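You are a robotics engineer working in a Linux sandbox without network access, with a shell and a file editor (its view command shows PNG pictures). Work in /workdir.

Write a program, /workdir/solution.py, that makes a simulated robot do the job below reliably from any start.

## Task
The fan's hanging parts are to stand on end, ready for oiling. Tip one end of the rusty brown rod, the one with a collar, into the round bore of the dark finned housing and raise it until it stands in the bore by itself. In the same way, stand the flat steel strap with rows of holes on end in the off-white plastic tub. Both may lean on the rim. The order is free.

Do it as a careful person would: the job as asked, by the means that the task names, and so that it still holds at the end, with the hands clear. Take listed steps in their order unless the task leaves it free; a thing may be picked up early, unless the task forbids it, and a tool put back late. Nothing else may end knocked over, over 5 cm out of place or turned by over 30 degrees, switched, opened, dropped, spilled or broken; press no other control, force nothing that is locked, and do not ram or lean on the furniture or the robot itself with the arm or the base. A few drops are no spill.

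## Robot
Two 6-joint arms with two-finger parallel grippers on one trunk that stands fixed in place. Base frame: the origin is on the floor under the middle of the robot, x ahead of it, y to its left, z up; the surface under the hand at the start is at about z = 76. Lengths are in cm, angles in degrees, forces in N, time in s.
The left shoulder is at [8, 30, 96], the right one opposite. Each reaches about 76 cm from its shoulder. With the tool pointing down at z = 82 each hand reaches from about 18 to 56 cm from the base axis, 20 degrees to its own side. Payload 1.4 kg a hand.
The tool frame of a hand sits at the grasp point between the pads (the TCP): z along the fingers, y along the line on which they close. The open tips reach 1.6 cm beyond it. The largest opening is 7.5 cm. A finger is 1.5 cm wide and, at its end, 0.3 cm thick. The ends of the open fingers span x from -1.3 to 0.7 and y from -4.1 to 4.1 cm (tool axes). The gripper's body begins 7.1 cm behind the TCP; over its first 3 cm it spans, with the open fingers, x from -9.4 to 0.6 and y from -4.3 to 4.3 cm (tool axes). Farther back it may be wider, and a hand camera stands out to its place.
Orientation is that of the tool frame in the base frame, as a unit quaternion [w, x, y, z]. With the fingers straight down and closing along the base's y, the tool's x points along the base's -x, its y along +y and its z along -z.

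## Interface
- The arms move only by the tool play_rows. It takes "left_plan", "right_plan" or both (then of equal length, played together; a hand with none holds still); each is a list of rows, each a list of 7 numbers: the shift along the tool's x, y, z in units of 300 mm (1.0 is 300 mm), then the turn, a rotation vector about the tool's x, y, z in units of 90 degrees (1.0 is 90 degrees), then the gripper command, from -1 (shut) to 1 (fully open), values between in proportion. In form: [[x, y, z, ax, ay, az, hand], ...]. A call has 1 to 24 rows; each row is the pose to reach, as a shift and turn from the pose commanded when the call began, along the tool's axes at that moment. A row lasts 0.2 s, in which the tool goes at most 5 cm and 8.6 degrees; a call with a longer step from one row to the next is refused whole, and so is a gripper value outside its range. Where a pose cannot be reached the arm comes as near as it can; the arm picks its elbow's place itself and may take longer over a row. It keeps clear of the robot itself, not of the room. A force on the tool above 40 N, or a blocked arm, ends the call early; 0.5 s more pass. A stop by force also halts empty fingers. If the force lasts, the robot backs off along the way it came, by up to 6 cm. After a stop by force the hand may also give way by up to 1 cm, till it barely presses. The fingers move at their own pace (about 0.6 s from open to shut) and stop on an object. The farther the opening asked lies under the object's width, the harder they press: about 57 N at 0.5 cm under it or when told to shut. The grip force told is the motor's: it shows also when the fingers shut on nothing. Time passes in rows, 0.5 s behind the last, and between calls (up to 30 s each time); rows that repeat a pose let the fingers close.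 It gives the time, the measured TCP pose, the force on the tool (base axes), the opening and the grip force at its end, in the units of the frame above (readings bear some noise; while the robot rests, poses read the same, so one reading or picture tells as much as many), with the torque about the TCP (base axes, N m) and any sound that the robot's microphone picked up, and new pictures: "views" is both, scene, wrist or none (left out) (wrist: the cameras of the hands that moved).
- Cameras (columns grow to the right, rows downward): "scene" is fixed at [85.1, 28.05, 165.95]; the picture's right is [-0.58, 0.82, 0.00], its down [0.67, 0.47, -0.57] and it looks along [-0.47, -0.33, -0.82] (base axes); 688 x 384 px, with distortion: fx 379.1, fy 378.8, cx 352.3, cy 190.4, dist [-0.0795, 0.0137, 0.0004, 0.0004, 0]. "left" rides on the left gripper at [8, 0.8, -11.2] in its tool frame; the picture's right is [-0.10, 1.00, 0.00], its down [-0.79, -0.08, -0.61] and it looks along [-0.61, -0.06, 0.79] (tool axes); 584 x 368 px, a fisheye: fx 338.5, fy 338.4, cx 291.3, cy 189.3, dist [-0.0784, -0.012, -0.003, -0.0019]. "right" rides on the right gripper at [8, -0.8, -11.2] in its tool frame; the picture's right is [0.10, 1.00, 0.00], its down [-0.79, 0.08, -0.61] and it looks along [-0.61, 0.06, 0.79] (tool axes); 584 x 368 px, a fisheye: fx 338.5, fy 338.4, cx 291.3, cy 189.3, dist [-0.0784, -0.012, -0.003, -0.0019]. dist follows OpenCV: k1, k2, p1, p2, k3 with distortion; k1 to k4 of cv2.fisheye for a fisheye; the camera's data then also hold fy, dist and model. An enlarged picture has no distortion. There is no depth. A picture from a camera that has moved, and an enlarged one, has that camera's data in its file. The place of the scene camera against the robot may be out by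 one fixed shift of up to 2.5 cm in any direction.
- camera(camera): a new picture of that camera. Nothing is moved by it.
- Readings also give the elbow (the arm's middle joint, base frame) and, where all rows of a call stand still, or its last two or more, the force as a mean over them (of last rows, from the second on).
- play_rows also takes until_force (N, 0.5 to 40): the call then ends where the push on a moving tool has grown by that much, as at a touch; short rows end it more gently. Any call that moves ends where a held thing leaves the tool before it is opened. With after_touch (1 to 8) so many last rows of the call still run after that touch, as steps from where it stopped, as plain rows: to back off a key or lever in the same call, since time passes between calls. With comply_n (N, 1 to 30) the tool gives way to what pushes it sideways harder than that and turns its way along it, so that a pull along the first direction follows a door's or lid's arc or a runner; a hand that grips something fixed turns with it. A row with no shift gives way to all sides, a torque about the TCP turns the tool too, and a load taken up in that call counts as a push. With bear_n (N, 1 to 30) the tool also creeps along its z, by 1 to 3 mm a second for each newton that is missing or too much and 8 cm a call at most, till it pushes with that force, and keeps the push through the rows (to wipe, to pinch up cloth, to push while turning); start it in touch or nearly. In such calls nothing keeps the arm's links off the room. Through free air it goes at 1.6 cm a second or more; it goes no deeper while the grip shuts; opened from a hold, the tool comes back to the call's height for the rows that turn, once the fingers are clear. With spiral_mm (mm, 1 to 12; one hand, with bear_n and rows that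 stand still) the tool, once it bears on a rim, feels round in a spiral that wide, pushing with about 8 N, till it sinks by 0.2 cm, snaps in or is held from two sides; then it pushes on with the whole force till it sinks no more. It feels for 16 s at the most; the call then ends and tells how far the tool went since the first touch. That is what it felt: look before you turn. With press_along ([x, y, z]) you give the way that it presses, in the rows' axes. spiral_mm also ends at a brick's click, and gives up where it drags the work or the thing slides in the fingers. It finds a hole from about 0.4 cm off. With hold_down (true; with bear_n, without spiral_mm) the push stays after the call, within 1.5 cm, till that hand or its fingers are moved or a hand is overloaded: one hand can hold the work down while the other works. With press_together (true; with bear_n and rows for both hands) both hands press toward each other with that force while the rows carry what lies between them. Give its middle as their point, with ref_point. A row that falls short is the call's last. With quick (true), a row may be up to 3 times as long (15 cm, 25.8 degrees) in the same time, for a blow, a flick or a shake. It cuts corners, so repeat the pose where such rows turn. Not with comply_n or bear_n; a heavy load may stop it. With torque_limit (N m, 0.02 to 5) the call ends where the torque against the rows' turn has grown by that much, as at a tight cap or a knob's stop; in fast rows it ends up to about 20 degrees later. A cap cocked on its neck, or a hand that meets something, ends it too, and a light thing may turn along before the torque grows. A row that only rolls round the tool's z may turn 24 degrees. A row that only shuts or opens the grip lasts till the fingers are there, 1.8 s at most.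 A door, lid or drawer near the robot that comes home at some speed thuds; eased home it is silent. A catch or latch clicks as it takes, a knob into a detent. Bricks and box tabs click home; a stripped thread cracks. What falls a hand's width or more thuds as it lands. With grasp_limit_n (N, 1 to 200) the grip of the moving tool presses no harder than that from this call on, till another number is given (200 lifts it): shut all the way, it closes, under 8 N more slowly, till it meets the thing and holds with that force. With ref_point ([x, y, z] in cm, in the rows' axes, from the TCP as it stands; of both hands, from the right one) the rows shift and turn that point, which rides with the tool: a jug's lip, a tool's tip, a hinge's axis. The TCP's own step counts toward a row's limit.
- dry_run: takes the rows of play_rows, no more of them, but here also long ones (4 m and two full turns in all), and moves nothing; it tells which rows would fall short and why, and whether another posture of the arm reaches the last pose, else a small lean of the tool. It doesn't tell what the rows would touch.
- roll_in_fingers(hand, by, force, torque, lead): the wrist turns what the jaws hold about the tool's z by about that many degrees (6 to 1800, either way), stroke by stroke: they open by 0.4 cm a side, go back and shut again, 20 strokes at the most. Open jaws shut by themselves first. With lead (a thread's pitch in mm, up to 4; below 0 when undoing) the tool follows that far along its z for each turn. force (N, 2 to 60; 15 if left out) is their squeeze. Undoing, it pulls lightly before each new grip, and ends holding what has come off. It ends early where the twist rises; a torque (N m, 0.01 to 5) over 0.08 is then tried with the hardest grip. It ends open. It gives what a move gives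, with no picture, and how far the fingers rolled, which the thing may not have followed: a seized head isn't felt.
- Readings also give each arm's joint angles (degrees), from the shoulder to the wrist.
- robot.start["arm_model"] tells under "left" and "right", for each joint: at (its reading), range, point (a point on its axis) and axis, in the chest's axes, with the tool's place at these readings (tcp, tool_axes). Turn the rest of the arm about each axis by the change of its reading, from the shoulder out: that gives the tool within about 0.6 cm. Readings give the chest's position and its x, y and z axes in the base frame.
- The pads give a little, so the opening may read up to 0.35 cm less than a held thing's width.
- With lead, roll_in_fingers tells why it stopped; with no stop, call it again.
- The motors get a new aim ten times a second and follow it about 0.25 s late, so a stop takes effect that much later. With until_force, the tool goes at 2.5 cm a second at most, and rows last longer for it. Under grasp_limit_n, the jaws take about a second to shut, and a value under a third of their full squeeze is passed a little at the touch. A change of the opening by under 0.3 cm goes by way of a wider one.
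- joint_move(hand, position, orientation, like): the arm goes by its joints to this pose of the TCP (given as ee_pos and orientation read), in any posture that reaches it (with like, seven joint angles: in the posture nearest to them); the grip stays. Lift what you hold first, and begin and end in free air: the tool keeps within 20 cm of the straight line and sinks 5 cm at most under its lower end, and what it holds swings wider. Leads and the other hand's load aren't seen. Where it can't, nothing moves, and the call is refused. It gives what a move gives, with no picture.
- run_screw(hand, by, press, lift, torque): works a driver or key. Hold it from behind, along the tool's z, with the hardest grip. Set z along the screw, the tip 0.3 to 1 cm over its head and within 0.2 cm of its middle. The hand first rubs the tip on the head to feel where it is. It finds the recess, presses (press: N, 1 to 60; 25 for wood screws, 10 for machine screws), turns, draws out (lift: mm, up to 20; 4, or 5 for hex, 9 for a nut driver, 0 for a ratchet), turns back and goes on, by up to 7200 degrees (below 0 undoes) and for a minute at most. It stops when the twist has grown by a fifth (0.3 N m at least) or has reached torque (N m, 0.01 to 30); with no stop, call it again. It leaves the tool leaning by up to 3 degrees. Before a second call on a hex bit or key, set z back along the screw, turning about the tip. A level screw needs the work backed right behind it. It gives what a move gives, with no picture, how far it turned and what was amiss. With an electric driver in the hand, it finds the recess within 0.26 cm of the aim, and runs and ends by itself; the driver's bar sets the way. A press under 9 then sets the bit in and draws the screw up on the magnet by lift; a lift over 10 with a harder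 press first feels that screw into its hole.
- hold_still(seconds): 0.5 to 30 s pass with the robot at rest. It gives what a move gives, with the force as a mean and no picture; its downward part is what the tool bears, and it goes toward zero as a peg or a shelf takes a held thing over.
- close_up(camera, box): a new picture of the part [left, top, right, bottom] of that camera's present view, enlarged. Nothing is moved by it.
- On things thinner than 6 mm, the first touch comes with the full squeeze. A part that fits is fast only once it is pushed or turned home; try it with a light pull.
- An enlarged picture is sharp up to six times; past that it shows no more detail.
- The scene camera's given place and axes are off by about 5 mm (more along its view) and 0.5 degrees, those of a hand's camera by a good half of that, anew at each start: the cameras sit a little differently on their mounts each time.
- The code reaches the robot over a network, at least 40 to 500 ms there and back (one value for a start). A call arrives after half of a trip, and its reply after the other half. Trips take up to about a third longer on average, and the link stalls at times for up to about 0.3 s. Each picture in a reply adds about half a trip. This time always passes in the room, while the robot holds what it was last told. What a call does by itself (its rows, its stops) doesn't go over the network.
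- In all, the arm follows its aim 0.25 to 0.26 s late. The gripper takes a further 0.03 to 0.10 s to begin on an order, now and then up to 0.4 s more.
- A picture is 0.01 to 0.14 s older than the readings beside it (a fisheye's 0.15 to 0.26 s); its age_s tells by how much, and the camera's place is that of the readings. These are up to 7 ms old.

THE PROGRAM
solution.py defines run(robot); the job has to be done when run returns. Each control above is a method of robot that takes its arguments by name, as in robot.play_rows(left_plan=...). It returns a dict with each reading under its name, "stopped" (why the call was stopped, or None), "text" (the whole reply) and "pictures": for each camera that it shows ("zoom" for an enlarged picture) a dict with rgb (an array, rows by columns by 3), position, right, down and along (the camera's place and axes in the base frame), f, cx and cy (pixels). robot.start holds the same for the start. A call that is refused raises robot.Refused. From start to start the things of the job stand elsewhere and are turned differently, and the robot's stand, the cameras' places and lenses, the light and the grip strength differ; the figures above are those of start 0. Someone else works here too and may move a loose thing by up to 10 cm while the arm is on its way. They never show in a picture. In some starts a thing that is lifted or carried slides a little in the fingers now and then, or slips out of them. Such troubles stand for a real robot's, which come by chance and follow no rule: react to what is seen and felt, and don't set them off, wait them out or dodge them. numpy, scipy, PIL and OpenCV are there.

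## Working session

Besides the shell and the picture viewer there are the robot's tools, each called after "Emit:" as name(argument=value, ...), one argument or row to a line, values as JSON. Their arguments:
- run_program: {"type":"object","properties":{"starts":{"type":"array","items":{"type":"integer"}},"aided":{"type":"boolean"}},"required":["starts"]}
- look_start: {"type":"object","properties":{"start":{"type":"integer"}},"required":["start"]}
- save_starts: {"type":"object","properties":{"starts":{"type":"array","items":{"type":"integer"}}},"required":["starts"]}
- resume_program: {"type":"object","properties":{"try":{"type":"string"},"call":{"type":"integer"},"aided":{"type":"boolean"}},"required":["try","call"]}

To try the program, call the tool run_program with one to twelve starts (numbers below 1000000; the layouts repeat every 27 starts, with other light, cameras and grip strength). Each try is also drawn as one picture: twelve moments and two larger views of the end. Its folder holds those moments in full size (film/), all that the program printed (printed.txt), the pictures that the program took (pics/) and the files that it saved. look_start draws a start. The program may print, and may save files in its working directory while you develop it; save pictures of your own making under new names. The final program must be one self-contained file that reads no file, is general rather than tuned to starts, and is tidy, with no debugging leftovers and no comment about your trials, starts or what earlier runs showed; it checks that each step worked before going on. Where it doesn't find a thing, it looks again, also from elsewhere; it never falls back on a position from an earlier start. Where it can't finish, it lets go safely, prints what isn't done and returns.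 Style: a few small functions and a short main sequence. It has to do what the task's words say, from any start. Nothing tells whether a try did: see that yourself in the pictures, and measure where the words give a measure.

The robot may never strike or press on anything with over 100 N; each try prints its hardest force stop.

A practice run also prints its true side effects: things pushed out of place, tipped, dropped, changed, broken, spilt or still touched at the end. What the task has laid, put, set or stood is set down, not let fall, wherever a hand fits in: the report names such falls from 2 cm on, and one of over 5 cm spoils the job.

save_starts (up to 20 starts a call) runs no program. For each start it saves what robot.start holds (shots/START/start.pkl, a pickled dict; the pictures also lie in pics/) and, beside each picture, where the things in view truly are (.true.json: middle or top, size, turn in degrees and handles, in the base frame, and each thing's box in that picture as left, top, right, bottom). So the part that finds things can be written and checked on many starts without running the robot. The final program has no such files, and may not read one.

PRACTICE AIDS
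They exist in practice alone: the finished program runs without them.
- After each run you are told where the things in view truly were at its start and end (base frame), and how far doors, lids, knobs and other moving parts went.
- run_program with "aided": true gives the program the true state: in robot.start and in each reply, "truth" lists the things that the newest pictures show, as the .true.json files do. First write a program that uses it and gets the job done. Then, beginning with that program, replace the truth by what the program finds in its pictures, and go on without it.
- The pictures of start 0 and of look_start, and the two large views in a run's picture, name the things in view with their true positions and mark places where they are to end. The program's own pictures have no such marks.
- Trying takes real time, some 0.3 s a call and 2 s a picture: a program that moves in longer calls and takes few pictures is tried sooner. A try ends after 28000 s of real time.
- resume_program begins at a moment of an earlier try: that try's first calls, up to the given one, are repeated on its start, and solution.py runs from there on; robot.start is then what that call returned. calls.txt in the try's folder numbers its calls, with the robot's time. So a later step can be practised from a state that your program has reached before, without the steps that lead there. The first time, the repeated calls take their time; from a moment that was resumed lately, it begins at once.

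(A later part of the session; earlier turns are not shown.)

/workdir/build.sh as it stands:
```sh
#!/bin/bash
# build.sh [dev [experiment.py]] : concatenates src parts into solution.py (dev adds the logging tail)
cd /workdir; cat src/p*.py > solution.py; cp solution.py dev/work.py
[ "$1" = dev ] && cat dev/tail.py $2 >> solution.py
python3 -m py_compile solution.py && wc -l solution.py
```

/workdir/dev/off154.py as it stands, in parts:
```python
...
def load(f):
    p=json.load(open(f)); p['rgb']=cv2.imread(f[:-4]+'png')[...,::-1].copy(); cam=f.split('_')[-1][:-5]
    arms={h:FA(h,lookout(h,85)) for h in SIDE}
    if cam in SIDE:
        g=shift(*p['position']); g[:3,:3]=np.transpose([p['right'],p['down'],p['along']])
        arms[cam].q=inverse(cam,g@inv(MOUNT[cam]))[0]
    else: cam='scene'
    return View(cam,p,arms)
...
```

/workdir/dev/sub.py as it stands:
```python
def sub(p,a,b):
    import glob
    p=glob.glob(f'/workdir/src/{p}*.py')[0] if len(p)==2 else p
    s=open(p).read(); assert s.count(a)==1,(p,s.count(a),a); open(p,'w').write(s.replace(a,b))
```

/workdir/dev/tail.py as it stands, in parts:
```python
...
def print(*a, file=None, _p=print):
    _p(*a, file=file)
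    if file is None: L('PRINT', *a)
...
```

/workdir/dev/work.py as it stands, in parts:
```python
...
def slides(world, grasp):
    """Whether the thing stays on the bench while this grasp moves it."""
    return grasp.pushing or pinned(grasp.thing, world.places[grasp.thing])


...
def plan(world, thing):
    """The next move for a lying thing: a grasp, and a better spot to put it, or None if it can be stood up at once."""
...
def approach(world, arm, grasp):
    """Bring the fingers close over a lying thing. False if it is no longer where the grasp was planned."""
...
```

Emit:
run_program(
  starts=[207,208,209,210,211,212,213,214,215,216,217,218],
)

```text
start 207: the program ran to its end; ended at 328 s after 190 calls; force stops 0; side effects: none; picture: runs/060_start207/film.png
truly, at the start (base frame, cm): short rusty down-rod middle [17.4, 14.3, 77.4], turned -90.0 degrees; bore of the finned housing top [53.4, 55.5, 75.9], turned 135.0 degrees; slotted strap middle [17.9, 49.0, 76.2], turned -121.0 degrees; plastic tub middle [52.7, 6.0, 80.3], turned 158.0 degrees; parts tray middle [42.4, 28.3, 77.2], turned 135.0 degrees; slot insulating paper middle [57.4, 41.6, 76.0]; leather wallet middle [66.5, 36.4, 77.4], turned 121.0 degrees; finned motor housing middle [54.9, 57.0, 82.7], turned 135.0 degrees; thin screwdriver middle [35.0, 59.9, 76.6], turned -98.0 degrees; hexagonal pot middle [30.3, 67.7, 78.0], turned 141.0 degrees; oil can middle [81.0, -16.6, 85.3], turned 155.0 degrees; burnt fan stator middle [83.4, 31.1, 83.7], turned 155.0 degrees
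truly, at the end (base frame, cm): short rusty down-rod middle [50.0, 58.0, 91.0], turned 160.0 degrees; slotted strap middle [57.7, 4.4, 83.3], turned -115.0 degrees; plastic tub middle [53.9, 5.9, 80.3], turned 156.0 degrees; grey fan top cover middle [6.1, 65.8, 83.3], turned 175.0 degrees; grey fan stator middle [6.1, 65.8, 85.3], turned 175.0 degrees; grey fan bottom cover middle [6.1, 65.8, 79.4], turned 175.0 degrees; notebook middle [5.7, 70.6, 76.8], turned 95.0 degrees; combination pliers middle [16.8, 68.2, 76.7], turned -99.0 degrees; combination pliers handle middle [18.5, 69.1, 76.7], turned to 0.0 degrees (shut 0.0, open 32.0); hexagonal pot middle [30.3, 67.7, 78.0], turned 141.0 degrees; short screwdriver middle [22.8, 72.5, 77.0], turned -83.0 degrees; pin punch middle [14.8, 78.5, 76.4], turned -92.0 degrees; thin screwdriver middle [35.0, 59.9, 76.6], turned -98.0 degrees; steel scale pan middle [1.0, 85.3, 81.6], turned 135.0 degrees; wire scale middle [-5.7, 82.6, 77.7], turned 115.0 degrees; old capacitor middle [9.7, 86.2, 77.0], turned 107.0 degrees
truly, parts that move: combination pliers handle turns from 0 (shut) to 32 (open) degrees: 0 at the start, 0 to 0 on the way, 0 at the end
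Done: the strap in the tub.
Done: the rod in the housing.

start 208: the program ran to its end; ended at 878 s after 496 calls; force stops 0; side effects: none; picture: runs/060_start208/film.png
truly, at the start (base frame, cm): short rusty down-rod middle [36.0, 6.1, 77.5], turned 149.0 degrees; bore of the finned housing top [78.1, 37.8, 75.9], turned 135.0 degrees; slotted strap middle [62.2, 31.9, 76.2], turned 132.0 degrees; plastic tub middle [77.5, -8.9, 80.3], turned 153.0 degrees; grey fan top cover middle [30.8, 48.1, 83.3], turned 175.0 degrees; grey fan stator middle [30.8, 48.1, 85.3], turned 175.0 degrees; grey fan bottom cover middle [30.8, 48.1, 79.4], turned 175.0 degrees; combination pliers handle middle [43.3, 51.4, 76.7], turned to 0.0 degrees (shut 0.0, open 32.0); combination pliers middle [41.5, 50.5, 76.7], turned -99.0 degrees; notebook middle [30.5, 53.0, 76.8], turned 95.0 degrees; hexagonal pot middle [55.0, 50.1, 78.0], turned 141.0 degrees; thin screwdriver middle [59.7, 42.2, 76.6], turned -98.0 degrees; short screwdriver middle [47.6, 54.9, 77.0], turned -83.0 degrees; pin punch middle [39.6, 60.8, 76.4], turned -92.0 degrees; parts tray middle [67.2, 10.6, 77.2], turned 135.0 degrees; finned motor housing middle [79.7, 39.3, 82.7], turned 135.0 degrees
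truly, at the end (base frame, cm): short rusty down-rod middle [74.1, 36.8, 91.1], turned -172.0 degrees; slotted strap middle [77.1, -9.0, 81.6], turned -79.0 degrees; plastic tub middle [78.4, -8.7, 80.3], turned 153.0 degrees; wire scale middle [19.0, 65.0, 77.7], turned 115.0 degrees; grey fan top cover middle [30.8, 48.1, 83.3], turned 175.0 degrees; steel scale pan middle [25.7, 67.6, 81.6], turned 135.0 degrees; grey fan stator middle [30.8, 48.1, 85.3], turned 175.0 degrees; grey fan bottom cover middle [30.8, 48.1, 79.4], turned 175.0 degrees; fan canopy middle [14.3, 75.5, 78.5], turned 135.0 degrees; notebook middle [30.5, 53.0, 76.8], turned 95.0 degrees; bunch of burnt copper wire middle [29.2, 79.2, 87.9], turned -135.0 degrees; bunch of burnt copper wire middle [26.5, 81.8, 87.9], turned 135.0 degrees; winder crank middle [29.2, 82.1, 86.7], turned to 0.0 degrees (shut 0.0, open 360.0); bunch of burnt copper wire middle [31.9, 81.8, 87.9], turned -45.0 degrees; old capacitor middle [34.5, 68.5, 77.0], turned 107.0 degrees; bunch of burnt copper wire middle [29.2, 84.5, 87.9], turned 45.0 degrees
truly, parts that move: combination pliers handle turns from 0 (shut) to 32 (open) degrees: 0 at the start, 0 to 0 on the way, 0 at the end; tare key slides from 0 (shut) to 2 (open) mm: -0 at the start, -0 to -0 on the way, -0 at the end; turn counter turns from 0 (shut) to 360 (open) degrees: 0 at the start, 0 to 0 on the way, 0 at the end; winder crank turns from 0 (shut) to 360 (open) degrees: 0 at the start, 0 to 0 on the way, 0 at the end
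stopped in row 11 (left hand): the held thing left the tool; the commanded pose is now the measured one
the left hand does not hold the rod
stopped in row 1 (left hand): the held thing left the tool; the commanded pose is now the measured one
the left hand does not hold the strap
the strap is not brought over the tub
Done: the strap in the tub.
Done: the rod in the housing.

start 209: the program ran to its end; ended at 1547 s after 701 calls; force stops 0; side effects: none; picture: runs/060_start209/film.png
truly, at the start (base frame, cm): short rusty down-rod middle [16.7, -18.8, 77.4], turned 152.0 degrees; bore of the finned housing top [62.6, -46.3, 75.9], turned 45.0 degrees; slotted strap middle [57.1, -11.9, 76.2], turned -108.0 degrees; plastic tub middle [26.6, -55.4, 80.3], turned -146.0 degrees; parts tray middle [35.4, -35.4, 77.2], turned 45.0 degrees; slot insulating paper middle [48.6, -50.3, 76.0]; finned motor housing middle [64.1, -47.9, 82.7], turned 45.0 degrees; leather wallet middle [43.5, -59.4, 77.4], turned 31.0 degrees; thin screwdriver middle [67.0, -27.9, 76.6], turned 172.0 degrees; hexagonal pot middle [74.8, -23.2, 78.0], turned 51.0 degrees; combination pliers handle middle [76.2, -11.5, 76.7], turned to 0.0 degrees (shut 0.0, open 32.0); combination pliers middle [75.3, -9.7, 76.7], turned 171.0 degrees; grey fan top cover middle [72.8, 1.0, 83.3], turned 85.0 degrees; grey fan stator middle [72.8, 1.0, 85.3], turned 85.0 degrees
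truly, at the end (base frame, cm): short rusty down-rod middle [58.7, -47.5, 89.9], turned -170.0 degrees; bore of the finned housing top [62.6, -46.3, 75.9], turned 45.0 degrees; slotted strap middle [28.0, -60.0, 83.3], turned 9.0 degrees; plastic tub middle [27.1, -56.1, 80.3], turned -150.0 degrees; rewound fan stator middle [10.6, -74.2, 83.7], turned 115.0 degrees; rewound fan bottom cover middle [10.6, -74.2, 77.8], turned 115.0 degrees; oil can middle [-9.6, -73.9, 85.3], turned 65.0 degrees; parts tray middle [35.4, -35.4, 77.2], turned 45.0 degrees; leather wallet middle [43.5, -59.4, 77.4], turned 31.0 degrees; burnt fan stator middle [38.2, -76.4, 83.7], turned 65.0 degrees
truly, parts that move: combination pliers handle turns from 0 (shut) to 32 (open) degrees: 0 at the start, 0 to 0 on the way, 0 at the end
the right hand does not hold the strap
stopped in row 1 (right hand): the held thing left the tool; the commanded pose is now the measured one
stopped in row 10 (right hand): the held thing left the tool; the commanded pose is now the measured one
stopped in row 7 (right hand): the held thing left the tool; the commanded pose is now the measured one
stopped in row 1 (left hand): the held thing left the tool; the commanded pose is now the measured one
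stopped in row 12 (right hand): the held thing left the tool; the commanded pose is now the measured one
stopped in row 6 (right hand): the held thing left the tool; the commanded pose is now the measured one
stopped in row 6 (right hand): the held thing left the tool; the commanded pose is now the measured one
Done: the strap in the tub.
Done: the rod in the housing.

start 210: the program ran to its end; ended at 215 s after 135 calls; force stops 0; side effects: none; picture: runs/060_start210/film.png
truly, at the start (base frame, cm): short rusty down-rod middle [21.5, 41.2, 77.5], turned 97.0 degrees; bore of the finned housing top [77.0, 16.5, 75.9], turned 90.0 degrees; slotted strap middle [44.6, 22.4, 76.2], turned 82.0 degrees; plastic tub middle [47.3, -14.5, 80.3], turned -96.0 degrees; oil can middle [45.5, -54.0, 85.3], turned 110.0 degrees; rewound fan stator middle [60.0, -40.0, 83.7], turned 160.0 degrees; rewound fan bottom cover middle [60.0, -40.0, 77.8], turned 160.0 degrees; parts tray middle [50.0, 5.0, 77.2], turned 90.0 degrees; grey fan top cover middle [50.8, 57.2, 83.3], turned 130.0 degrees; grey fan stator middle [50.8, 57.2, 85.3], turned 130.0 degrees; grey fan bottom cover middle [50.8, 57.2, 79.4], turned 130.0 degrees; thin screwdriver middle [67.1, 32.6, 76.6], turned -143.0 degrees; combination pliers handle middle [62.0, 50.7, 76.7], turned to 0.0 degrees (shut 0.0, open 32.0); combination pliers middle [60.1, 51.4, 76.7], turned -144.0 degrees; hexagonal pot middle [69.3, 41.5, 78.0], turned 96.0 degrees; notebook middle [54.0, 60.9, 76.8], turned 50.0 degrees
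truly, at the end (base frame, cm): short rusty down-rod middle [73.1, 17.0, 89.9], turned 175.0 degrees; slotted strap middle [51.0, -17.3, 83.3], turned 51.0 degrees; plastic tub middle [47.8, -14.8, 80.3], turned -95.0 degrees; oil can middle [45.5, -54.0, 85.3], turned 110.0 degrees
truly, parts that move: combination pliers handle turns from 0 (shut) to 32 (open) degrees: 0 at the start, 0 to 0 on the way, 0 at the end; tare key slides from 0 (shut) to 2 (open) mm: -0 at the start, -0 to -0 on the way, -0 at the end
Done: the strap in the tub.
Done: the rod in the housing.

start 211: the program ran to its end; ended at 220 s after 144 calls; force stops 0; side effects: none; picture: runs/060_start211/film.png
truly, at the start (base frame, cm): short rusty down-rod middle [28.7, 6.2, 77.5], turned -59.0 degrees; bore of the finned housing top [49.9, 59.0, 75.9], turned 135.0 degrees; slotted strap middle [25.2, 41.4, 76.2], turned 139.0 degrees; plastic tub middle [49.6, 12.7, 80.3], turned 123.0 degrees; parts tray middle [38.9, 31.8, 77.2], turned 135.0 degrees; slot insulating paper middle [53.9, 45.1, 76.0]; leather wallet middle [63.0, 40.0, 77.4], turned 121.0 degrees; finned motor housing middle [51.4, 60.6, 82.7], turned 135.0 degrees; thin screwdriver middle [31.5, 63.4, 76.6], turned -98.0 degrees; oil can middle [77.5, -13.1, 85.3], turned 155.0 degrees; burnt fan stator middle [79.9, 34.6, 83.7], turned 155.0 degrees; burnt fan bottom cover middle [79.9, 34.6, 77.8], turned 155.0 degrees; hexagonal pot middle [26.7, 71.3, 78.0], turned 141.0 degrees
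truly, at the end (base frame, cm): short rusty down-rod middle [52.7, 60.5, 91.2], turned -115.0 degrees; slotted strap middle [54.5, 12.0, 83.3], turned 78.0 degrees; plastic tub middle [50.4, 12.9, 80.3], turned 119.0 degrees; grey fan top cover middle [2.5, 69.3, 83.3], turned 175.0 degrees; grey fan stator middle [2.5, 69.3, 85.3], turned 175.0 degrees; grey fan bottom cover middle [2.5, 69.3, 79.4], turned 175.0 degrees; combination pliers middle [13.2, 71.7, 76.7], turned -99.0 degrees; combination pliers handle middle [15.0, 72.6, 76.7], turned to 0.0 degrees (shut 0.0, open 32.0); notebook middle [2.2, 74.2, 76.8], turned 95.0 degrees; hexagonal pot middle [26.7, 71.3, 78.0], turned 141.0 degrees; thin screwdriver middle [31.5, 63.4, 76.6], turned -98.0 degrees; short screwdriver middle [19.3, 76.1, 77.0], turned -83.0 degrees; pin punch middle [11.3, 82.0, 76.4], turned -92.0 degrees; steel scale pan middle [-2.5, 88.8, 81.6], turned 135.0 degrees
truly, parts that move: combination pliers handle turns from 0 (shut) to 32 (open) degrees: 0 at the start, 0 to 0 on the way, 0 at the end
Done: the strap in the tub.
Done: the rod in the housing.

start 212: the program crashed; ended at 163 s after 89 calls; force stops 0; side effects: slotted bracket is still touched; picture: runs/060_start212/film.png
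truly, at the start (base frame, cm): short rusty down-rod middle [22.0, 11.8, 77.5], turned -92.0 degrees; slotted strap middle [16.8, 50.9, 76.2], turned 153.0 degrees; plastic tub middle [55.6, 8.6, 80.3], turned 11.0 degrees; parts tray middle [42.4, 28.3, 77.2], turned 135.0 degrees; slot insulating paper middle [57.4, 41.6, 76.0]; leather wallet middle [66.5, 36.4, 77.4], turned 121.0 degrees; finned motor housing middle [54.9, 57.0, 82.7], turned 135.0 degrees; thin screwdriver middle [35.0, 59.9, 76.6], turned -98.0 degrees; hexagonal pot middle [30.3, 67.7, 78.0], turned 141.0 degrees; oil can middle [81.0, -16.6, 85.3], turned 155.0 degrees; burnt fan stator middle [83.4, 31.1, 83.7], turned 155.0 degrees
truly, at the end (base frame, cm): short rusty down-rod middle [22.0, 11.8, 77.5], turned -92.0 degrees; slotted strap middle [22.9, 44.5, 76.2], turned 141.0 degrees; plastic tub middle [55.6, 8.6, 80.3], turned 11.0 degrees; thin screwdriver middle [35.0, 59.9, 76.6], turned -98.0 degrees; hexagonal pot middle [30.3, 67.7, 78.0], turned 141.0 degrees; combination pliers handle middle [18.5, 69.1, 76.7], turned to 0.0 degrees (shut 0.0, open 32.0); combination pliers middle [16.8, 68.2, 76.7], turned -99.0 degrees; parts tray middle [42.4, 28.3, 77.2], turned 135.0 degrees; grey fan bottom cover middle [6.1, 65.8, 79.4], turned 175.0 degrees; grey fan stator middle [6.1, 65.8, 85.3], turned 175.0 degrees; grey fan top cover middle [6.1, 65.8, 83.3], turned 175.0 degrees; short screwdriver middle [22.8, 72.5, 77.0], turned -83.0 degrees; finned motor housing middle [54.9, 57.0, 82.7], turned 135.0 degrees; notebook middle [5.7, 70.6, 76.8], turned 95.0 degrees; slot insulating paper middle [57.4, 41.6, 76.0]; pin punch middle [14.8, 78.5, 76.4], turned -92.0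 degrees
truly, parts that move: combination pliers handle turns from 0 (shut) to 32 (open) degrees: 0 at the start, 0 to 0 on the way, 0 at the end; tare key slides from 0 (shut) to 2 (open) mm: -0 at the start, -0 to -0 on the way, -0 at the end
Traceback (most recent call last):
  File "solution.py", line 1411, in run
    surveyed = (surveyed or attempt(world, survey, next(turns))) and attempt(world, stand_up, thing)
                                                                     ~~~~~~~^^^^^^^^^^^^^^^^^^^^^^^^
  File "solution.py", line 1395, in attempt
    step(world, *arguments)
    ~~~~^^^^^^^^^^^^^^^^^^^
  File "solution.py", line 1385, in stand_up
    handle(world, arm, grasp, spot)
    ~~~~~~^^^^^^^^^^^^^^^^^^^^^^^^^
  File "solution.py", line 1366, in handle
    return slide(world, arm, grasp, spot)
  File "solution.py", line 1270, in slide
    for place in between(start, spot, np.linspace(0, 1, int(apart(grasp.thing, start, spot) / 2) + 2)):
                                                            ~~~~~^^^^^^^^^^^^^^^^^^^^^^^^^^
  File "solution.py", line 977, in apart
    return norm(apply(pose, spine(thing)) - apply(other, spine(thing)), axis=1).max()
                                            ~~~~~^^^^^^^^^^^^^^^^^^^^^
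  File "solution.py", line 67, in apply
    return points @ np.swapaxes(pose[..., :3, :3], -1, -2) + pose[..., None, :3, 3]
                                ~~~~^^^^^^^^^^^^^
TypeError: 'NoneType' object is not subscriptable

start 213: the program ran to its end; ended at 491 s after 262 calls; force stops 0; side effects: none; picture: runs/060_start213/film.png
truly, at the start (base frame, cm): short rusty down-rod middle [45.1, -6.9, 77.5], turned -101.0 degrees; bore of the finned housing top [78.1, 30.8, 75.9], turned 135.0 degrees; slotted strap middle [55.4, 12.7, 76.2], turned 136.0 degrees; plastic tub middle [80.5, -14.1, 80.3], turned -25.0 degrees; grey fan top cover middle [30.8, 41.0, 83.3], turned 175.0 degrees; grey fan stator middle [30.8, 41.0, 85.3], turned 175.0 degrees; grey fan bottom cover middle [30.8, 41.0, 79.4], turned 175.0 degrees; combination pliers middle [41.5, 43.4, 76.7], turned -99.0 degrees; combination pliers handle middle [43.3, 44.3, 76.7], turned to 0.0 degrees (shut 0.0, open 32.0); notebook middle [30.5, 45.9, 76.8], turned 95.0 degrees; hexagonal pot middle [55.0, 43.0, 78.0], turned 141.0 degrees; short screwdriver middle [47.6, 47.8, 77.0], turned -83.0 degrees; thin screwdriver middle [59.7, 35.1, 76.6], turned -98.0 degrees; pin punch middle [39.6, 53.7, 76.4], turned -92.0 degrees; old capacitor middle [34.5, 61.4, 77.0], turned 107.0 degrees; steel scale pan middle [25.7, 60.5, 81.6], turned 135.0 degrees
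truly, at the end (base frame, cm): short rusty down-rod middle [74.0, 31.5, 91.2], turned 173.0 degrees; slotted strap middle [76.1, -15.5, 83.2], turned -79.0 degrees; plastic tub middle [79.9, -14.7, 80.3], turned -28.0 degrees; tare key middle [10.3, 53.8, 78.1], slid to -0.0 (shut 0.0, open 0.2); wire scale middle [19.0, 57.9, 77.7], turned 115.0 degrees; steel scale pan middle [25.7, 60.5, 81.6], turned 135.0 degrees; fan canopy middle [14.3, 68.4, 78.5], turned 135.0 degrees; grey fan top cover middle [30.8, 41.0, 83.3], turned 175.0 degrees; bunch of burnt copper wire middle [29.2, 72.1, 87.9], turned -135.0 degrees; grey fan stator middle [30.8, 41.0, 85.3], turned 175.0 degrees; grey fan bottom cover middle [30.8, 41.0, 79.4], turned 175.0 degrees; notebook middle [30.5, 45.9, 76.8], turned 95.0 degrees; winder crank middle [29.2, 75.0, 86.7], turned to 0.0 degrees (shut 0.0, open 360.0); old capacitor middle [34.5, 61.4, 77.0], turned 107.0 degrees; paint brush middle [-5.7, 76.4, 76.8], turned 143.0 degrees; coil winding stand middle [29.2, 74.7, 80.0], turned 135.0 degrees
truly, parts that move: combination pliers handle turns from 0 (shut) to 32 (open) degrees: 0 at the start, 0 to 0 on the way, 0 at the end; tare key slides from 0 (shut) to 2 (open) mm: -0 at the start, -0 to -0 on the way, -0 at the end; turn counter turns from 0 (shut) to 360 (open) degrees: 0 at the start, 0 to 0 on the way, 0 at the end; winder crank turns from 0 (shut) to 360 (open) degrees: 0 at the start, 0 to 0 on the way, 0 at the end
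Done: the strap in the tub.
Done: the rod in the housing.

start 214: the program ran to its end; ended at 728 s after 392 calls; force stops 0; side effects: none; picture: runs/060_start214/film.png
truly, at the start (base frame, cm): short rusty down-rod middle [31.4, -9.6, 77.5], turned -83.0 degrees; bore of the finned housing top [77.0, 11.5, 75.9], turned 90.0 degrees; slotted strap middle [49.4, 27.8, 76.2], turned 36.0 degrees; plastic tub middle [44.8, -22.4, 80.3], turned 153.0 degrees; grey fan top cover middle [50.8, 52.2, 83.3], turned 130.0 degrees; grey fan stator middle [50.8, 52.2, 85.3], turned 130.0 degrees; grey fan bottom cover middle [50.8, 52.2, 79.4], turned 130.0 degrees; rewound fan stator middle [60.0, -45.0, 83.7], turned 160.0 degrees; rewound fan bottom cover middle [60.0, -45.0, 77.8], turned 160.0 degrees; oil can middle [45.5, -59.0, 85.3], turned 110.0 degrees; combination pliers handle middle [62.0, 45.7, 76.7], turned to 0.0 degrees (shut 0.0, open 32.0); combination pliers middle [60.1, 46.4, 76.7], turned -144.0 degrees; notebook middle [54.0, 55.9, 76.8], turned 50.0 degrees; thin screwdriver middle [67.1, 27.6, 76.6], turned -143.0 degrees; hexagonal pot middle [69.3, 36.5, 78.0], turned 96.0 degrees; parts tray middle [50.0, 0.0, 77.2], turned 90.0 degrees
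truly, at the end (base frame, cm): short rusty down-rod middle [75.0, 15.2, 91.2], turned 111.0 degrees; bore of the finned housing top [77.0, 11.5, 75.9], turned 90.0 degrees; slotted strap middle [47.1, -26.2, 83.4], turned 28.0 degrees; plastic tub middle [45.1, -22.6, 80.3], turned 151.0 degrees; oil can middle [45.5, -59.0, 85.3], turned 110.0 degrees
truly, parts that move: combination pliers handle turns from 0 (shut) to 32 (open) degrees: 0 at the start, 0 to 0 on the way, 0 at the end; tare key slides from 0 (shut) to 2 (open) mm: -0 at the start, -0 to -0 on the way, -0 at the end
the right hand does not hold the rod
stopped in row 1 (right hand): the held thing left the tool; the commanded pose is now the measured one
the right hand does not hold the rod
stopped in row 1 (right hand): the held thing left the tool; the commanded pose is now the measured one
stopped in row 10 (left hand): the held thing left the tool; the commanded pose is now the measured one
stopped in row 6 (left hand): the held thing left the tool; the commanded pose is now the measured one
Done: the strap in the tub.
Done: the rod in the housing.

start 215: the program ran to its end; ended at 368 s after 199 calls; force stops 0; side effects: none; picture: runs/060_start215/film.png
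truly, at the start (base frame, cm): short rusty down-rod middle [25.4, -13.3, 77.5], turned 53.0 degrees; slotted strap middle [41.6, -16.3, 76.2], turned 131.0 degrees; plastic tub middle [15.3, -62.4, 80.3], turned 57.0 degrees; parts tray middle [28.3, -42.4, 77.2], turned 45.0 degrees; thin screwdriver middle [59.9, -35.0, 76.6], turned 172.0 degrees; finned motor housing middle [57.0, -54.9, 82.7], turned 45.0 degrees; hexagonal pot middle [67.7, -30.3, 78.0], turned 51.0 degrees; slot insulating paper middle [41.6, -57.4, 76.0]; combination pliers handle middle [69.1, -18.5, 76.7], turned to 0.0 degrees (shut 0.0, open 32.0); combination pliers middle [68.2, -16.8, 76.7], turned 171.0 degrees; grey fan top cover middle [65.8, -6.1, 83.3], turned 85.0 degrees; grey fan stator middle [65.8, -6.1, 85.3], turned 85.0 degrees; grey fan bottom cover middle [65.8, -6.1, 79.4], turned 85.0 degrees; short screwdriver middle [72.5, -22.8, 77.0], turned -173.0 degrees; leather wallet middle [36.4, -66.5, 77.4], turned 31.0 degrees; notebook middle [70.6, -5.7, 76.8], turned 5.0 degrees
truly, at the end (base frame, cm): short rusty down-rod middle [54.2, -49.6, 89.9], turned 116.0 degrees; bore of the finned housing top [55.5, -53.4, 75.9], turned 45.0 degrees; slotted strap middle [18.9, -65.5, 83.3], turned 55.0 degrees; plastic tub middle [15.6, -63.2, 80.3], turned 60.0 degrees; parts tray middle [28.3, -42.4, 77.2], turned 45.0 degrees; rewound fan stator middle [3.5, -81.3, 83.7], turned 115.0 degrees; rewound fan bottom cover middle [3.5, -81.3, 77.8], turned 115.0 degrees; leather wallet middle [36.4, -66.5, 77.4], turned 31.0 degrees; oil can middle [-16.6, -81.0, 85.3], turned 65.0 degrees; slot insulating paper middle [41.6, -57.4, 76.0]
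truly, parts that move: combination pliers handle turns from 0 (shut) to 32 (open) degrees: 0 at the start, 0 to 0 on the way, 0 at the end; tare key slides from 0 (shut) to 2 (open) mm: -0 at the start, -0 to -0 on the way, -0 at the end
Done: the strap in the tub.
Done: the rod in the housing.

start 216: the program ran to its end; ended at 348 s after 180 calls; force stops 0; side effects: none; picture: runs/060_start216/film.png
truly, at the start (base frame, cm): short rusty down-rod middle [19.7, -5.8, 77.5], turned -103.0 degrees; bore of the finned housing top [77.0, 1.5, 75.9], turned 90.0 degrees; slotted strap middle [40.5, 18.0, 76.2], turned 23.0 degrees; plastic tub middle [50.7, -31.4, 80.3], turned -108.0 degrees; grey fan top cover middle [50.8, 42.2, 83.3], turned 130.0 degrees; grey fan stator middle [50.8, 42.2, 85.3], turned 130.0 degrees; grey fan bottom cover middle [50.8, 42.2, 79.4], turned 130.0 degrees; notebook middle [54.0, 45.9, 76.8], turned 50.0 degrees; combination pliers middle [60.1, 36.4, 76.7], turned -144.0 degrees; parts tray middle [50.0, -10.0, 77.2], turned 90.0 degrees; combination pliers handle middle [62.0, 35.7, 76.7], turned to 0.0 degrees (shut 0.0, open 32.0); hexagonal pot middle [69.3, 26.5, 78.0], turned 96.0 degrees; short screwdriver middle [67.4, 35.2, 77.0], turned -128.0 degrees; pin punch middle [66.0, 45.0, 76.4], turned -137.0 degrees; rewound fan stator middle [60.0, -55.0, 83.7], turned 160.0 degrees; rewound fan bottom cover middle [60.0, -55.0, 77.8], turned 160.0 degrees
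truly, at the end (base frame, cm): short rusty down-rod middle [74.4, 4.7, 91.1], turned 150.0 degrees; bore of the finned housing top [77.0, 1.5, 75.9], turned 90.0 degrees; slotted strap middle [50.5, -30.5, 81.6], turned -148.0 degrees; plastic tub middle [51.2, -31.6, 80.3], turned -108.0 degrees; oil can middle [45.5, -69.0, 85.3], turned 110.0 degrees
truly, parts that move: combination pliers handle turns from 0 (shut) to 32 (open) degrees: 0 at the start, 0 to 0 on the way, 0 at the end
Done: the strap in the tub.
Done: the rod in the housing.

start 217: the program ran to its end; ended at 334 s after 185 calls; force stops 0; side effects: none; picture: runs/060_start217/film.png
truly, at the start (base frame, cm): short rusty down-rod middle [20.3, -13.1, 77.5], turned -167.0 degrees; bore of the finned housing top [59.0, -49.9, 75.9], turned 45.0 degrees; slotted strap middle [45.8, -16.7, 76.2], turned 128.0 degrees; plastic tub middle [18.0, -56.6, 80.3], turned 41.0 degrees; parts tray middle [31.8, -38.9, 77.2], turned 45.0 degrees; slot insulating paper middle [45.1, -53.9, 76.0]; thin screwdriver middle [63.4, -31.5, 76.6], turned 172.0 degrees; finned motor housing middle [60.6, -51.4, 82.7], turned 45.0 degrees; hexagonal pot middle [71.3, -26.7, 78.0], turned 51.0 degrees; leather wallet middle [40.0, -63.0, 77.4], turned 31.0 degrees; combination pliers handle middle [72.6, -15.0, 76.7], turned to 0.0 degrees (shut 0.0, open 32.0); combination pliers middle [71.7, -13.2, 76.7], turned 171.0 degrees; grey fan top cover middle [69.3, -2.5, 83.3], turned 85.0 degrees; grey fan stator middle [69.3, -2.5, 85.3], turned 85.0 degrees; grey fan bottom cover middle [69.3, -2.5, 79.4], turned 85.0 degrees; short screwdriver middle [76.1, -19.3, 77.0], turned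 -173.0 degrees
truly, at the end (base frame, cm): short rusty down-rod middle [55.3, -47.7, 91.1], turned 154.0 degrees; bore of the finned housing top [59.0, -49.9, 75.9], turned 45.0 degrees; slotted strap middle [17.7, -57.2, 81.6], turned -25.0 degrees; plastic tub middle [18.3, -56.0, 80.3], turned 40.0 degrees; rewound fan stator middle [7.1, -77.8, 83.7], turned 115.0 degrees; rewound fan bottom cover middle [7.1, -77.8, 77.8], turned 115.0 degrees; oil can middle [-13.1, -77.5, 85.3], turned 65.0 degrees; parts tray middle [31.8, -38.9, 77.2], turned 45.0 degrees; leather wallet middle [40.0, -63.0, 77.4], turned 31.0 degrees
truly, parts that move: combination pliers handle turns from 0 (shut) to 32 (open) degrees: 0 at the start, 0 to 0 on the way, 0 at the end
Done: the strap in the tub.
Done: the rod in the housing.

start 218: the program ran to its end; ended at 336 s after 169 calls; force stops 0; side effects: none; picture: runs/060_start218/film.png
truly, at the start (base frame, cm): short rusty down-rod middle [22.9, -7.8, 77.5], turned -129.0 degrees; bore of the finned housing top [77.0, 1.5, 75.9], turned 90.0 degrees; slotted strap middle [52.0, 17.7, 76.2], turned -42.0 degrees; plastic tub middle [52.6, -31.5, 80.3], turned 109.0 degrees; grey fan top cover middle [50.8, 42.2, 83.3], turned 130.0 degrees; grey fan stator middle [50.8, 42.2, 85.3], turned 130.0 degrees; grey fan bottom cover middle [50.8, 42.2, 79.4], turned 130.0 degrees; notebook middle [54.0, 45.9, 76.8], turned 50.0 degrees; parts tray middle [50.0, -10.0, 77.2], turned 90.0 degrees; combination pliers middle [60.1, 36.4, 76.7], turned -144.0 degrees; combination pliers handle middle [62.0, 35.7, 76.7], turned to 0.0 degrees (shut 0.0, open 32.0); hexagonal pot middle [69.3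, 26.5, 78.0], turned 96.0 degrees; short screwdriver middle [67.4, 35.2, 77.0], turned -128.0 degrees; rewound fan stator middle [60.0, -55.0, 83.7], turned 160.0 degrees; rewound fan bottom cover middle [60.0, -55.0, 77.8], turned 160.0 degrees; pin punch middle [66.0, 45.0, 76.4], turned -137.0 degrees
truly, at the end (base frame, cm): short rusty down-rod middle [73.4, 3.2, 89.9], turned 149.0 degrees; slotted strap middle [49.6, -28.2, 83.3], turned 47.0 degrees; plastic tub middle [52.6, -31.1, 80.3], turned 108.0 degrees; oil can middle [45.5, -69.0, 85.3], turned 110.0 degrees
truly, parts that move: combination pliers handle turns from 0 (shut) to 32 (open) degrees: 0 at the start, 0 to 0 on the way, 0 at the end; tare key slides from 0 (shut) to 2 (open) mm: -0 at the start, -0 to -0 on the way, -0 at the end
Done: the strap in the tub.
Done: the rod in the housing.
```

```bash
cd /workdir; cd dev; python3 - <<'E'
from sub import sub
sub('p6','''    """Take a thing to the spot, or with none into its vessel."""
    if not approach(world, arm, grasp):
        return
''','''    """Take a thing to the spot, or with none into its vessel; leave it if a closer look calls for a new plan."""
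    to_be_lifted = not slides(world, grasp)
    if not approach(world, arm, grasp) or (to_be_lifted and slides(world, grasp)):
        return
''')
sub('p6','''    del world.places[arm.load.thing]
''','''    world.places.pop(arm.load.thing, None)
''')
sub('p6','''        except (Trouble, world.robot.Refused) as trouble:
            print(trouble)
''','''        except Exception as trouble:
            print(trouble)
''')
sub('p6','''    """Whether a step went through; if not, the hands let go safely."""
    try:
        step(world, *arguments)
        return True
    except (Trouble, world.robot.Refused) as trouble:
''','''    """Whether a step went through; if not, for whatever reason, the hands let go safely."""
    try:
        step(world, *arguments)
        return True
    except Exception as trouble:
''')
E
cd ..; cp -r src dev/src_v13; ./build.sh dev; cat >> dev/slips.py <<'E'
for name,sel in (('before',lambda r:r['run']<'056'),('after',lambda r:r['run']>='056')):
    R=[r for r in rows if sel(r) and r['kind']!='SLIDE']; runs={r['run'] for r in R}
    by={th:{r['run'] for r in R if r['th']==th and r['slip'] is not None} for th in('rod','strap')}
    print('SUM',name,len(runs),{th:(sum(r['th']==th for r in R),sum(r['th']==th and r['slip'] is not None for r in R)) for th in by},'rod only',len(by['rod']-by['strap']),'strap only',len(by['strap']-by['rod']))
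E
python3 dev/slips.py | grep -E "^05[6-9]|SUM"
```

```text
1521 solution.py
056_start162 sst:4.32/p22 rsl:2.30/p0 rst:2.20/p0!6s rst:2.26/p0!6s rst:2.22/p12!8s rre:2.19/p-22!3s rre:2.18/p-22!2s rre:2.20/p-22 rst:2.18/p12
058_start165 ssl:4.34/p12 sst:4.35/p12!7s rst:2.35/p0 sre:4.33/p0 sst:4.36/p12
058_start169 sre:4.34/p-20!3s rst:2.35/p12!3s sre:4.32/p-10 sst:4.31/p12 rst:2.27/p12
058_start180 sst:4.39/p12!2s rsl:2.25/p0 rst:2.28/p12!3s sst:4.34/p0 rst:2.20/p12!3s rst:2.19/p12!13s rst:2.08/p0
059_start172 sst:4.33/p0 rsl:2.39/p0 rst:2.25/p0!4s rst:2.26/p12
059_start173 sst:4.33/p0!2s rsl:2.38/p12 rre:2.25/p0 rst:2.23/p24!7s sst:4.31/p0 rst:2.14/p12
059_start174 sst:4.35/p0 rre:2.30/p0!3s rre:2.30/p0 rst:2.26/p0
059_start179 sst:4.30/p0!3s rsl:2.34/p0 rst:2.21/p12 sst:4.30/p0
059_start197 sre:4.33/p0!3s rre:2.34/p-10 rst:2.24/p12 sre:4.30/p-10 sst:4.33/p22!7s sst:4.35/p22!2s sst:4.34/p22
SUM before 68 {'rod': (115, 22), 'strap': (110, 30)} rod only 7 strap only 10
SUM after 30 {'rod': (56, 12), 'strap': (48, 8)} rod only 3 strap only 3
```

Emit:
run_program(
  starts=[212,209],
)

```text
start 212: the program ran to its end; ended at 411 s after 243 calls; force stops 1, the hardest at 40 N; side effects: none; picture: runs/061_start212/film.png
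truly, at the start (base frame, cm): short rusty down-rod middle [22.0, 11.8, 77.5], turned -92.0 degrees; slotted strap middle [16.8, 50.9, 76.2], turned 153.0 degrees; plastic tub middle [55.6, 8.6, 80.3], turned 11.0 degrees; parts tray middle [42.4, 28.3, 77.2], turned 135.0 degrees; slot insulating paper middle [57.4, 41.6, 76.0]; leather wallet middle [66.5, 36.4, 77.4], turned 121.0 degrees; finned motor housing middle [54.9, 57.0, 82.7], turned 135.0 degrees; thin screwdriver middle [35.0, 59.9, 76.6], turned -98.0 degrees; hexagonal pot middle [30.3, 67.7, 78.0], turned 141.0 degrees; oil can middle [81.0, -16.6, 85.3], turned 155.0 degrees; burnt fan stator middle [83.4, 31.1, 83.7], turned 155.0 degrees
truly, at the end (base frame, cm): short rusty down-rod middle [50.0, 53.2, 91.2], turned -145.0 degrees; slotted strap middle [60.1, 7.9, 83.3], turned 77.0 degrees; plastic tub middle [56.1, 8.6, 80.3], turned 10.0 degrees; grey fan top cover middle [6.1, 65.8, 83.3], turned 175.0 degrees; grey fan stator middle [6.1, 65.8, 85.3], turned 175.0 degrees; grey fan bottom cover middle [6.1, 65.8, 79.4], turned 175.0 degrees; notebook middle [5.7, 70.6, 76.8], turned 95.0 degrees; combination pliers middle [16.8, 68.2, 76.7], turned -99.0 degrees; combination pliers handle middle [18.5, 69.1, 76.7], turned to 0.0 degrees (shut 0.0, open 32.0); hexagonal pot middle [30.3, 67.7, 78.0], turned 141.0 degrees; short screwdriver middle [22.8, 72.5, 77.0], turned -83.0 degrees; pin punch middle [14.8, 78.5, 76.4], turned -92.0 degrees; thin screwdriver middle [35.0, 59.9, 76.6], turned -98.0 degrees; steel scale pan middle [1.0, 85.3, 81.6], turned 135.0 degrees; wire scale middle [-5.7, 82.6, 77.7], turned 115.0 degrees; old capacitor middle [9.7, 86.2, 77.0], turned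 107.0 degrees
truly, parts that move: combination pliers handle turns from 0 (shut) to 32 (open) degrees: 0 at the start, 0 to 0 on the way, 0 at the end; tare key slides from 0 (shut) to 2 (open) mm: -0 at the start, -0 to -0 on the way, -0 at the end
stopped in row 6 (left hand): the force on the tool passed its limit at 40 N (the readings are from after the stop); the commanded pose is now the measured one
Done: the strap in the tub.
Done: the rod in the housing.

start 209: the program ran to its end; ended at 1244 s after 560 calls; force stops 0; side effects: none; picture: runs/061_start209/film.png
truly, at the start (base frame, cm): short rusty down-rod middle [16.7, -18.8, 77.4], turned 152.0 degrees; bore of the finned housing top [62.6, -46.3, 75.9], turned 45.0 degrees; slotted strap middle [57.1, -11.9, 76.2], turned -108.0 degrees; plastic tub middle [26.6, -55.4, 80.3], turned -146.0 degrees; parts tray middle [35.4, -35.4, 77.2], turned 45.0 degrees; slot insulating paper middle [48.6, -50.3, 76.0]; finned motor housing middle [64.1, -47.9, 82.7], turned 45.0 degrees; leather wallet middle [43.5, -59.4, 77.4], turned 31.0 degrees; thin screwdriver middle [67.0, -27.9, 76.6], turned 172.0 degrees; hexagonal pot middle [74.8, -23.2, 78.0], turned 51.0 degrees; combination pliers handle middle [76.2, -11.5, 76.7], turned to 0.0 degrees (shut 0.0, open 32.0); combination pliers middle [75.3, -9.7, 76.7], turned 171.0 degrees; grey fan top cover middle [72.8, 1.0, 83.3], turned 85.0 degrees; grey fan stator middle [72.8, 1.0, 85.3], turned 85.0 degrees
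truly, at the end (base frame, cm): short rusty down-rod middle [58.5, -45.6, 91.2], turned 179.0 degrees; bore of the finned housing top [62.6, -46.3, 75.9], turned 45.0 degrees; slotted strap middle [28.2, -60.1, 83.3], turned 10.0 degrees; plastic tub middle [27.2, -56.2, 80.3], turned -149.0 degrees; rewound fan stator middle [10.6, -74.2, 83.7], turned 115.0 degrees; rewound fan bottom cover middle [10.6, -74.2, 77.8], turned 115.0 degrees; oil can middle [-9.6, -73.9, 85.3], turned 65.0 degrees; parts tray middle [35.4, -35.4, 77.2], turned 45.0 degrees; leather wallet middle [43.5, -59.4, 77.4], turned 31.0 degrees; burnt fan stator middle [38.2, -76.4, 83.7], turned 65.0 degrees
truly, parts that move: combination pliers handle turns from 0 (shut) to 32 (open) degrees: 0 at the start, 0 to 0 on the way, 0 at the end
the right hand does not hold the strap
stopped in row 1 (right hand): the held thing left the tool; the commanded pose is now the measured one
stopped in row 6 (right hand): the held thing left the tool; the commanded pose is now the measured one
stopped in row 7 (right hand): the held thing left the tool; the commanded pose is now the measured one
stopped in row 7 (right hand): the held thing left the tool; the commanded pose is now the measured one
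the right hand does not hold the strap
stopped in row 1 (right hand): the held thing left the tool; the commanded pose is now the measured one
Done: the strap in the tub.
Done: the rod in the housing.
```

```bash
cd /workdir; grep -B8 -A4 STOPPED runs/061_start212/log.txt | cut -c1-260 | head -80; cat build.sh; wc -l src/*
```

```text
133   223s   trace 3.7/-0.2/2 3.0/-0.3/4 2.7/-0.1/3 2.6/0.3/2 2.6/0.7/6 2.5/1.2/10 2.5/1.7/14
133   223s   sink -> 0.5 l w 2.19 g 54 F [ 1.5 -0.1 13.9] lag [ 0.8 -0.2  1.7] q4 3.1/-1.7 | load [26.3 15.7 77.9] hd 97 tilt 0 
136   229s   released l w 5.39 g 0 F [-3.7  0.  -3. ] lag [-0.3 -0.  -0.5] 
136   229s PLAN rod take 0.0 l turn0 off1 side-0 pitch12 STAND (1s)
140   234s   look rod 0.81 moved 0.1 [26.1 15.6 77.4] hd 97 tilt -0 matches 258 
143   239s   look rod 0.79 moved 0.1 [26.1 15.7 77.4] hd 97 tilt -0 matches 257 
151   250s   trace 3.7/0.4/2 3.0/0.3/2 2.5/0.3/4 2.2/0.5/5 2.2/1.0/6 2.2/1.4/9 2.2/1.9/15
151   250s   sink -> 0.4 l w 5.37 g 0 F [ 0.8 -3.1 14.2] lag [ 0.2 -0.6  1.9] 
153   253s STOPPED play_rows stopped in row 6 (left hand): the force on the tool passed its limit a [(2.24, 57.0), (0.47, 0.1)] []
154   254s PRINT stopped in row 6 (left hand): the force on the tool passed its limit at 40 N (the readings are from after the stop); the commanded pose is now the measured one
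157   260s   released
189   323s     find housing 0.83
189   323s     find rod 0.86
#!/bin/bash
# build.sh [dev [experiment.py]] : concatenates src parts into solution.py (dev adds the logging tail)
cd /workdir; cat src/p*.py > solution.py; cp solution.py dev/work.py
[ "$1" = dev ] && cat dev/tail.py $2 >> solution.py
python3 -m py_compile solution.py && wc -l solution.py
  298 src/p1_robot.py
  156 src/p2_view.py
  178 src/p3_find.py
  140 src/p4_world.py
  310 src/p5_plan.py
  336 src/p6_job.py
 1418 total
```

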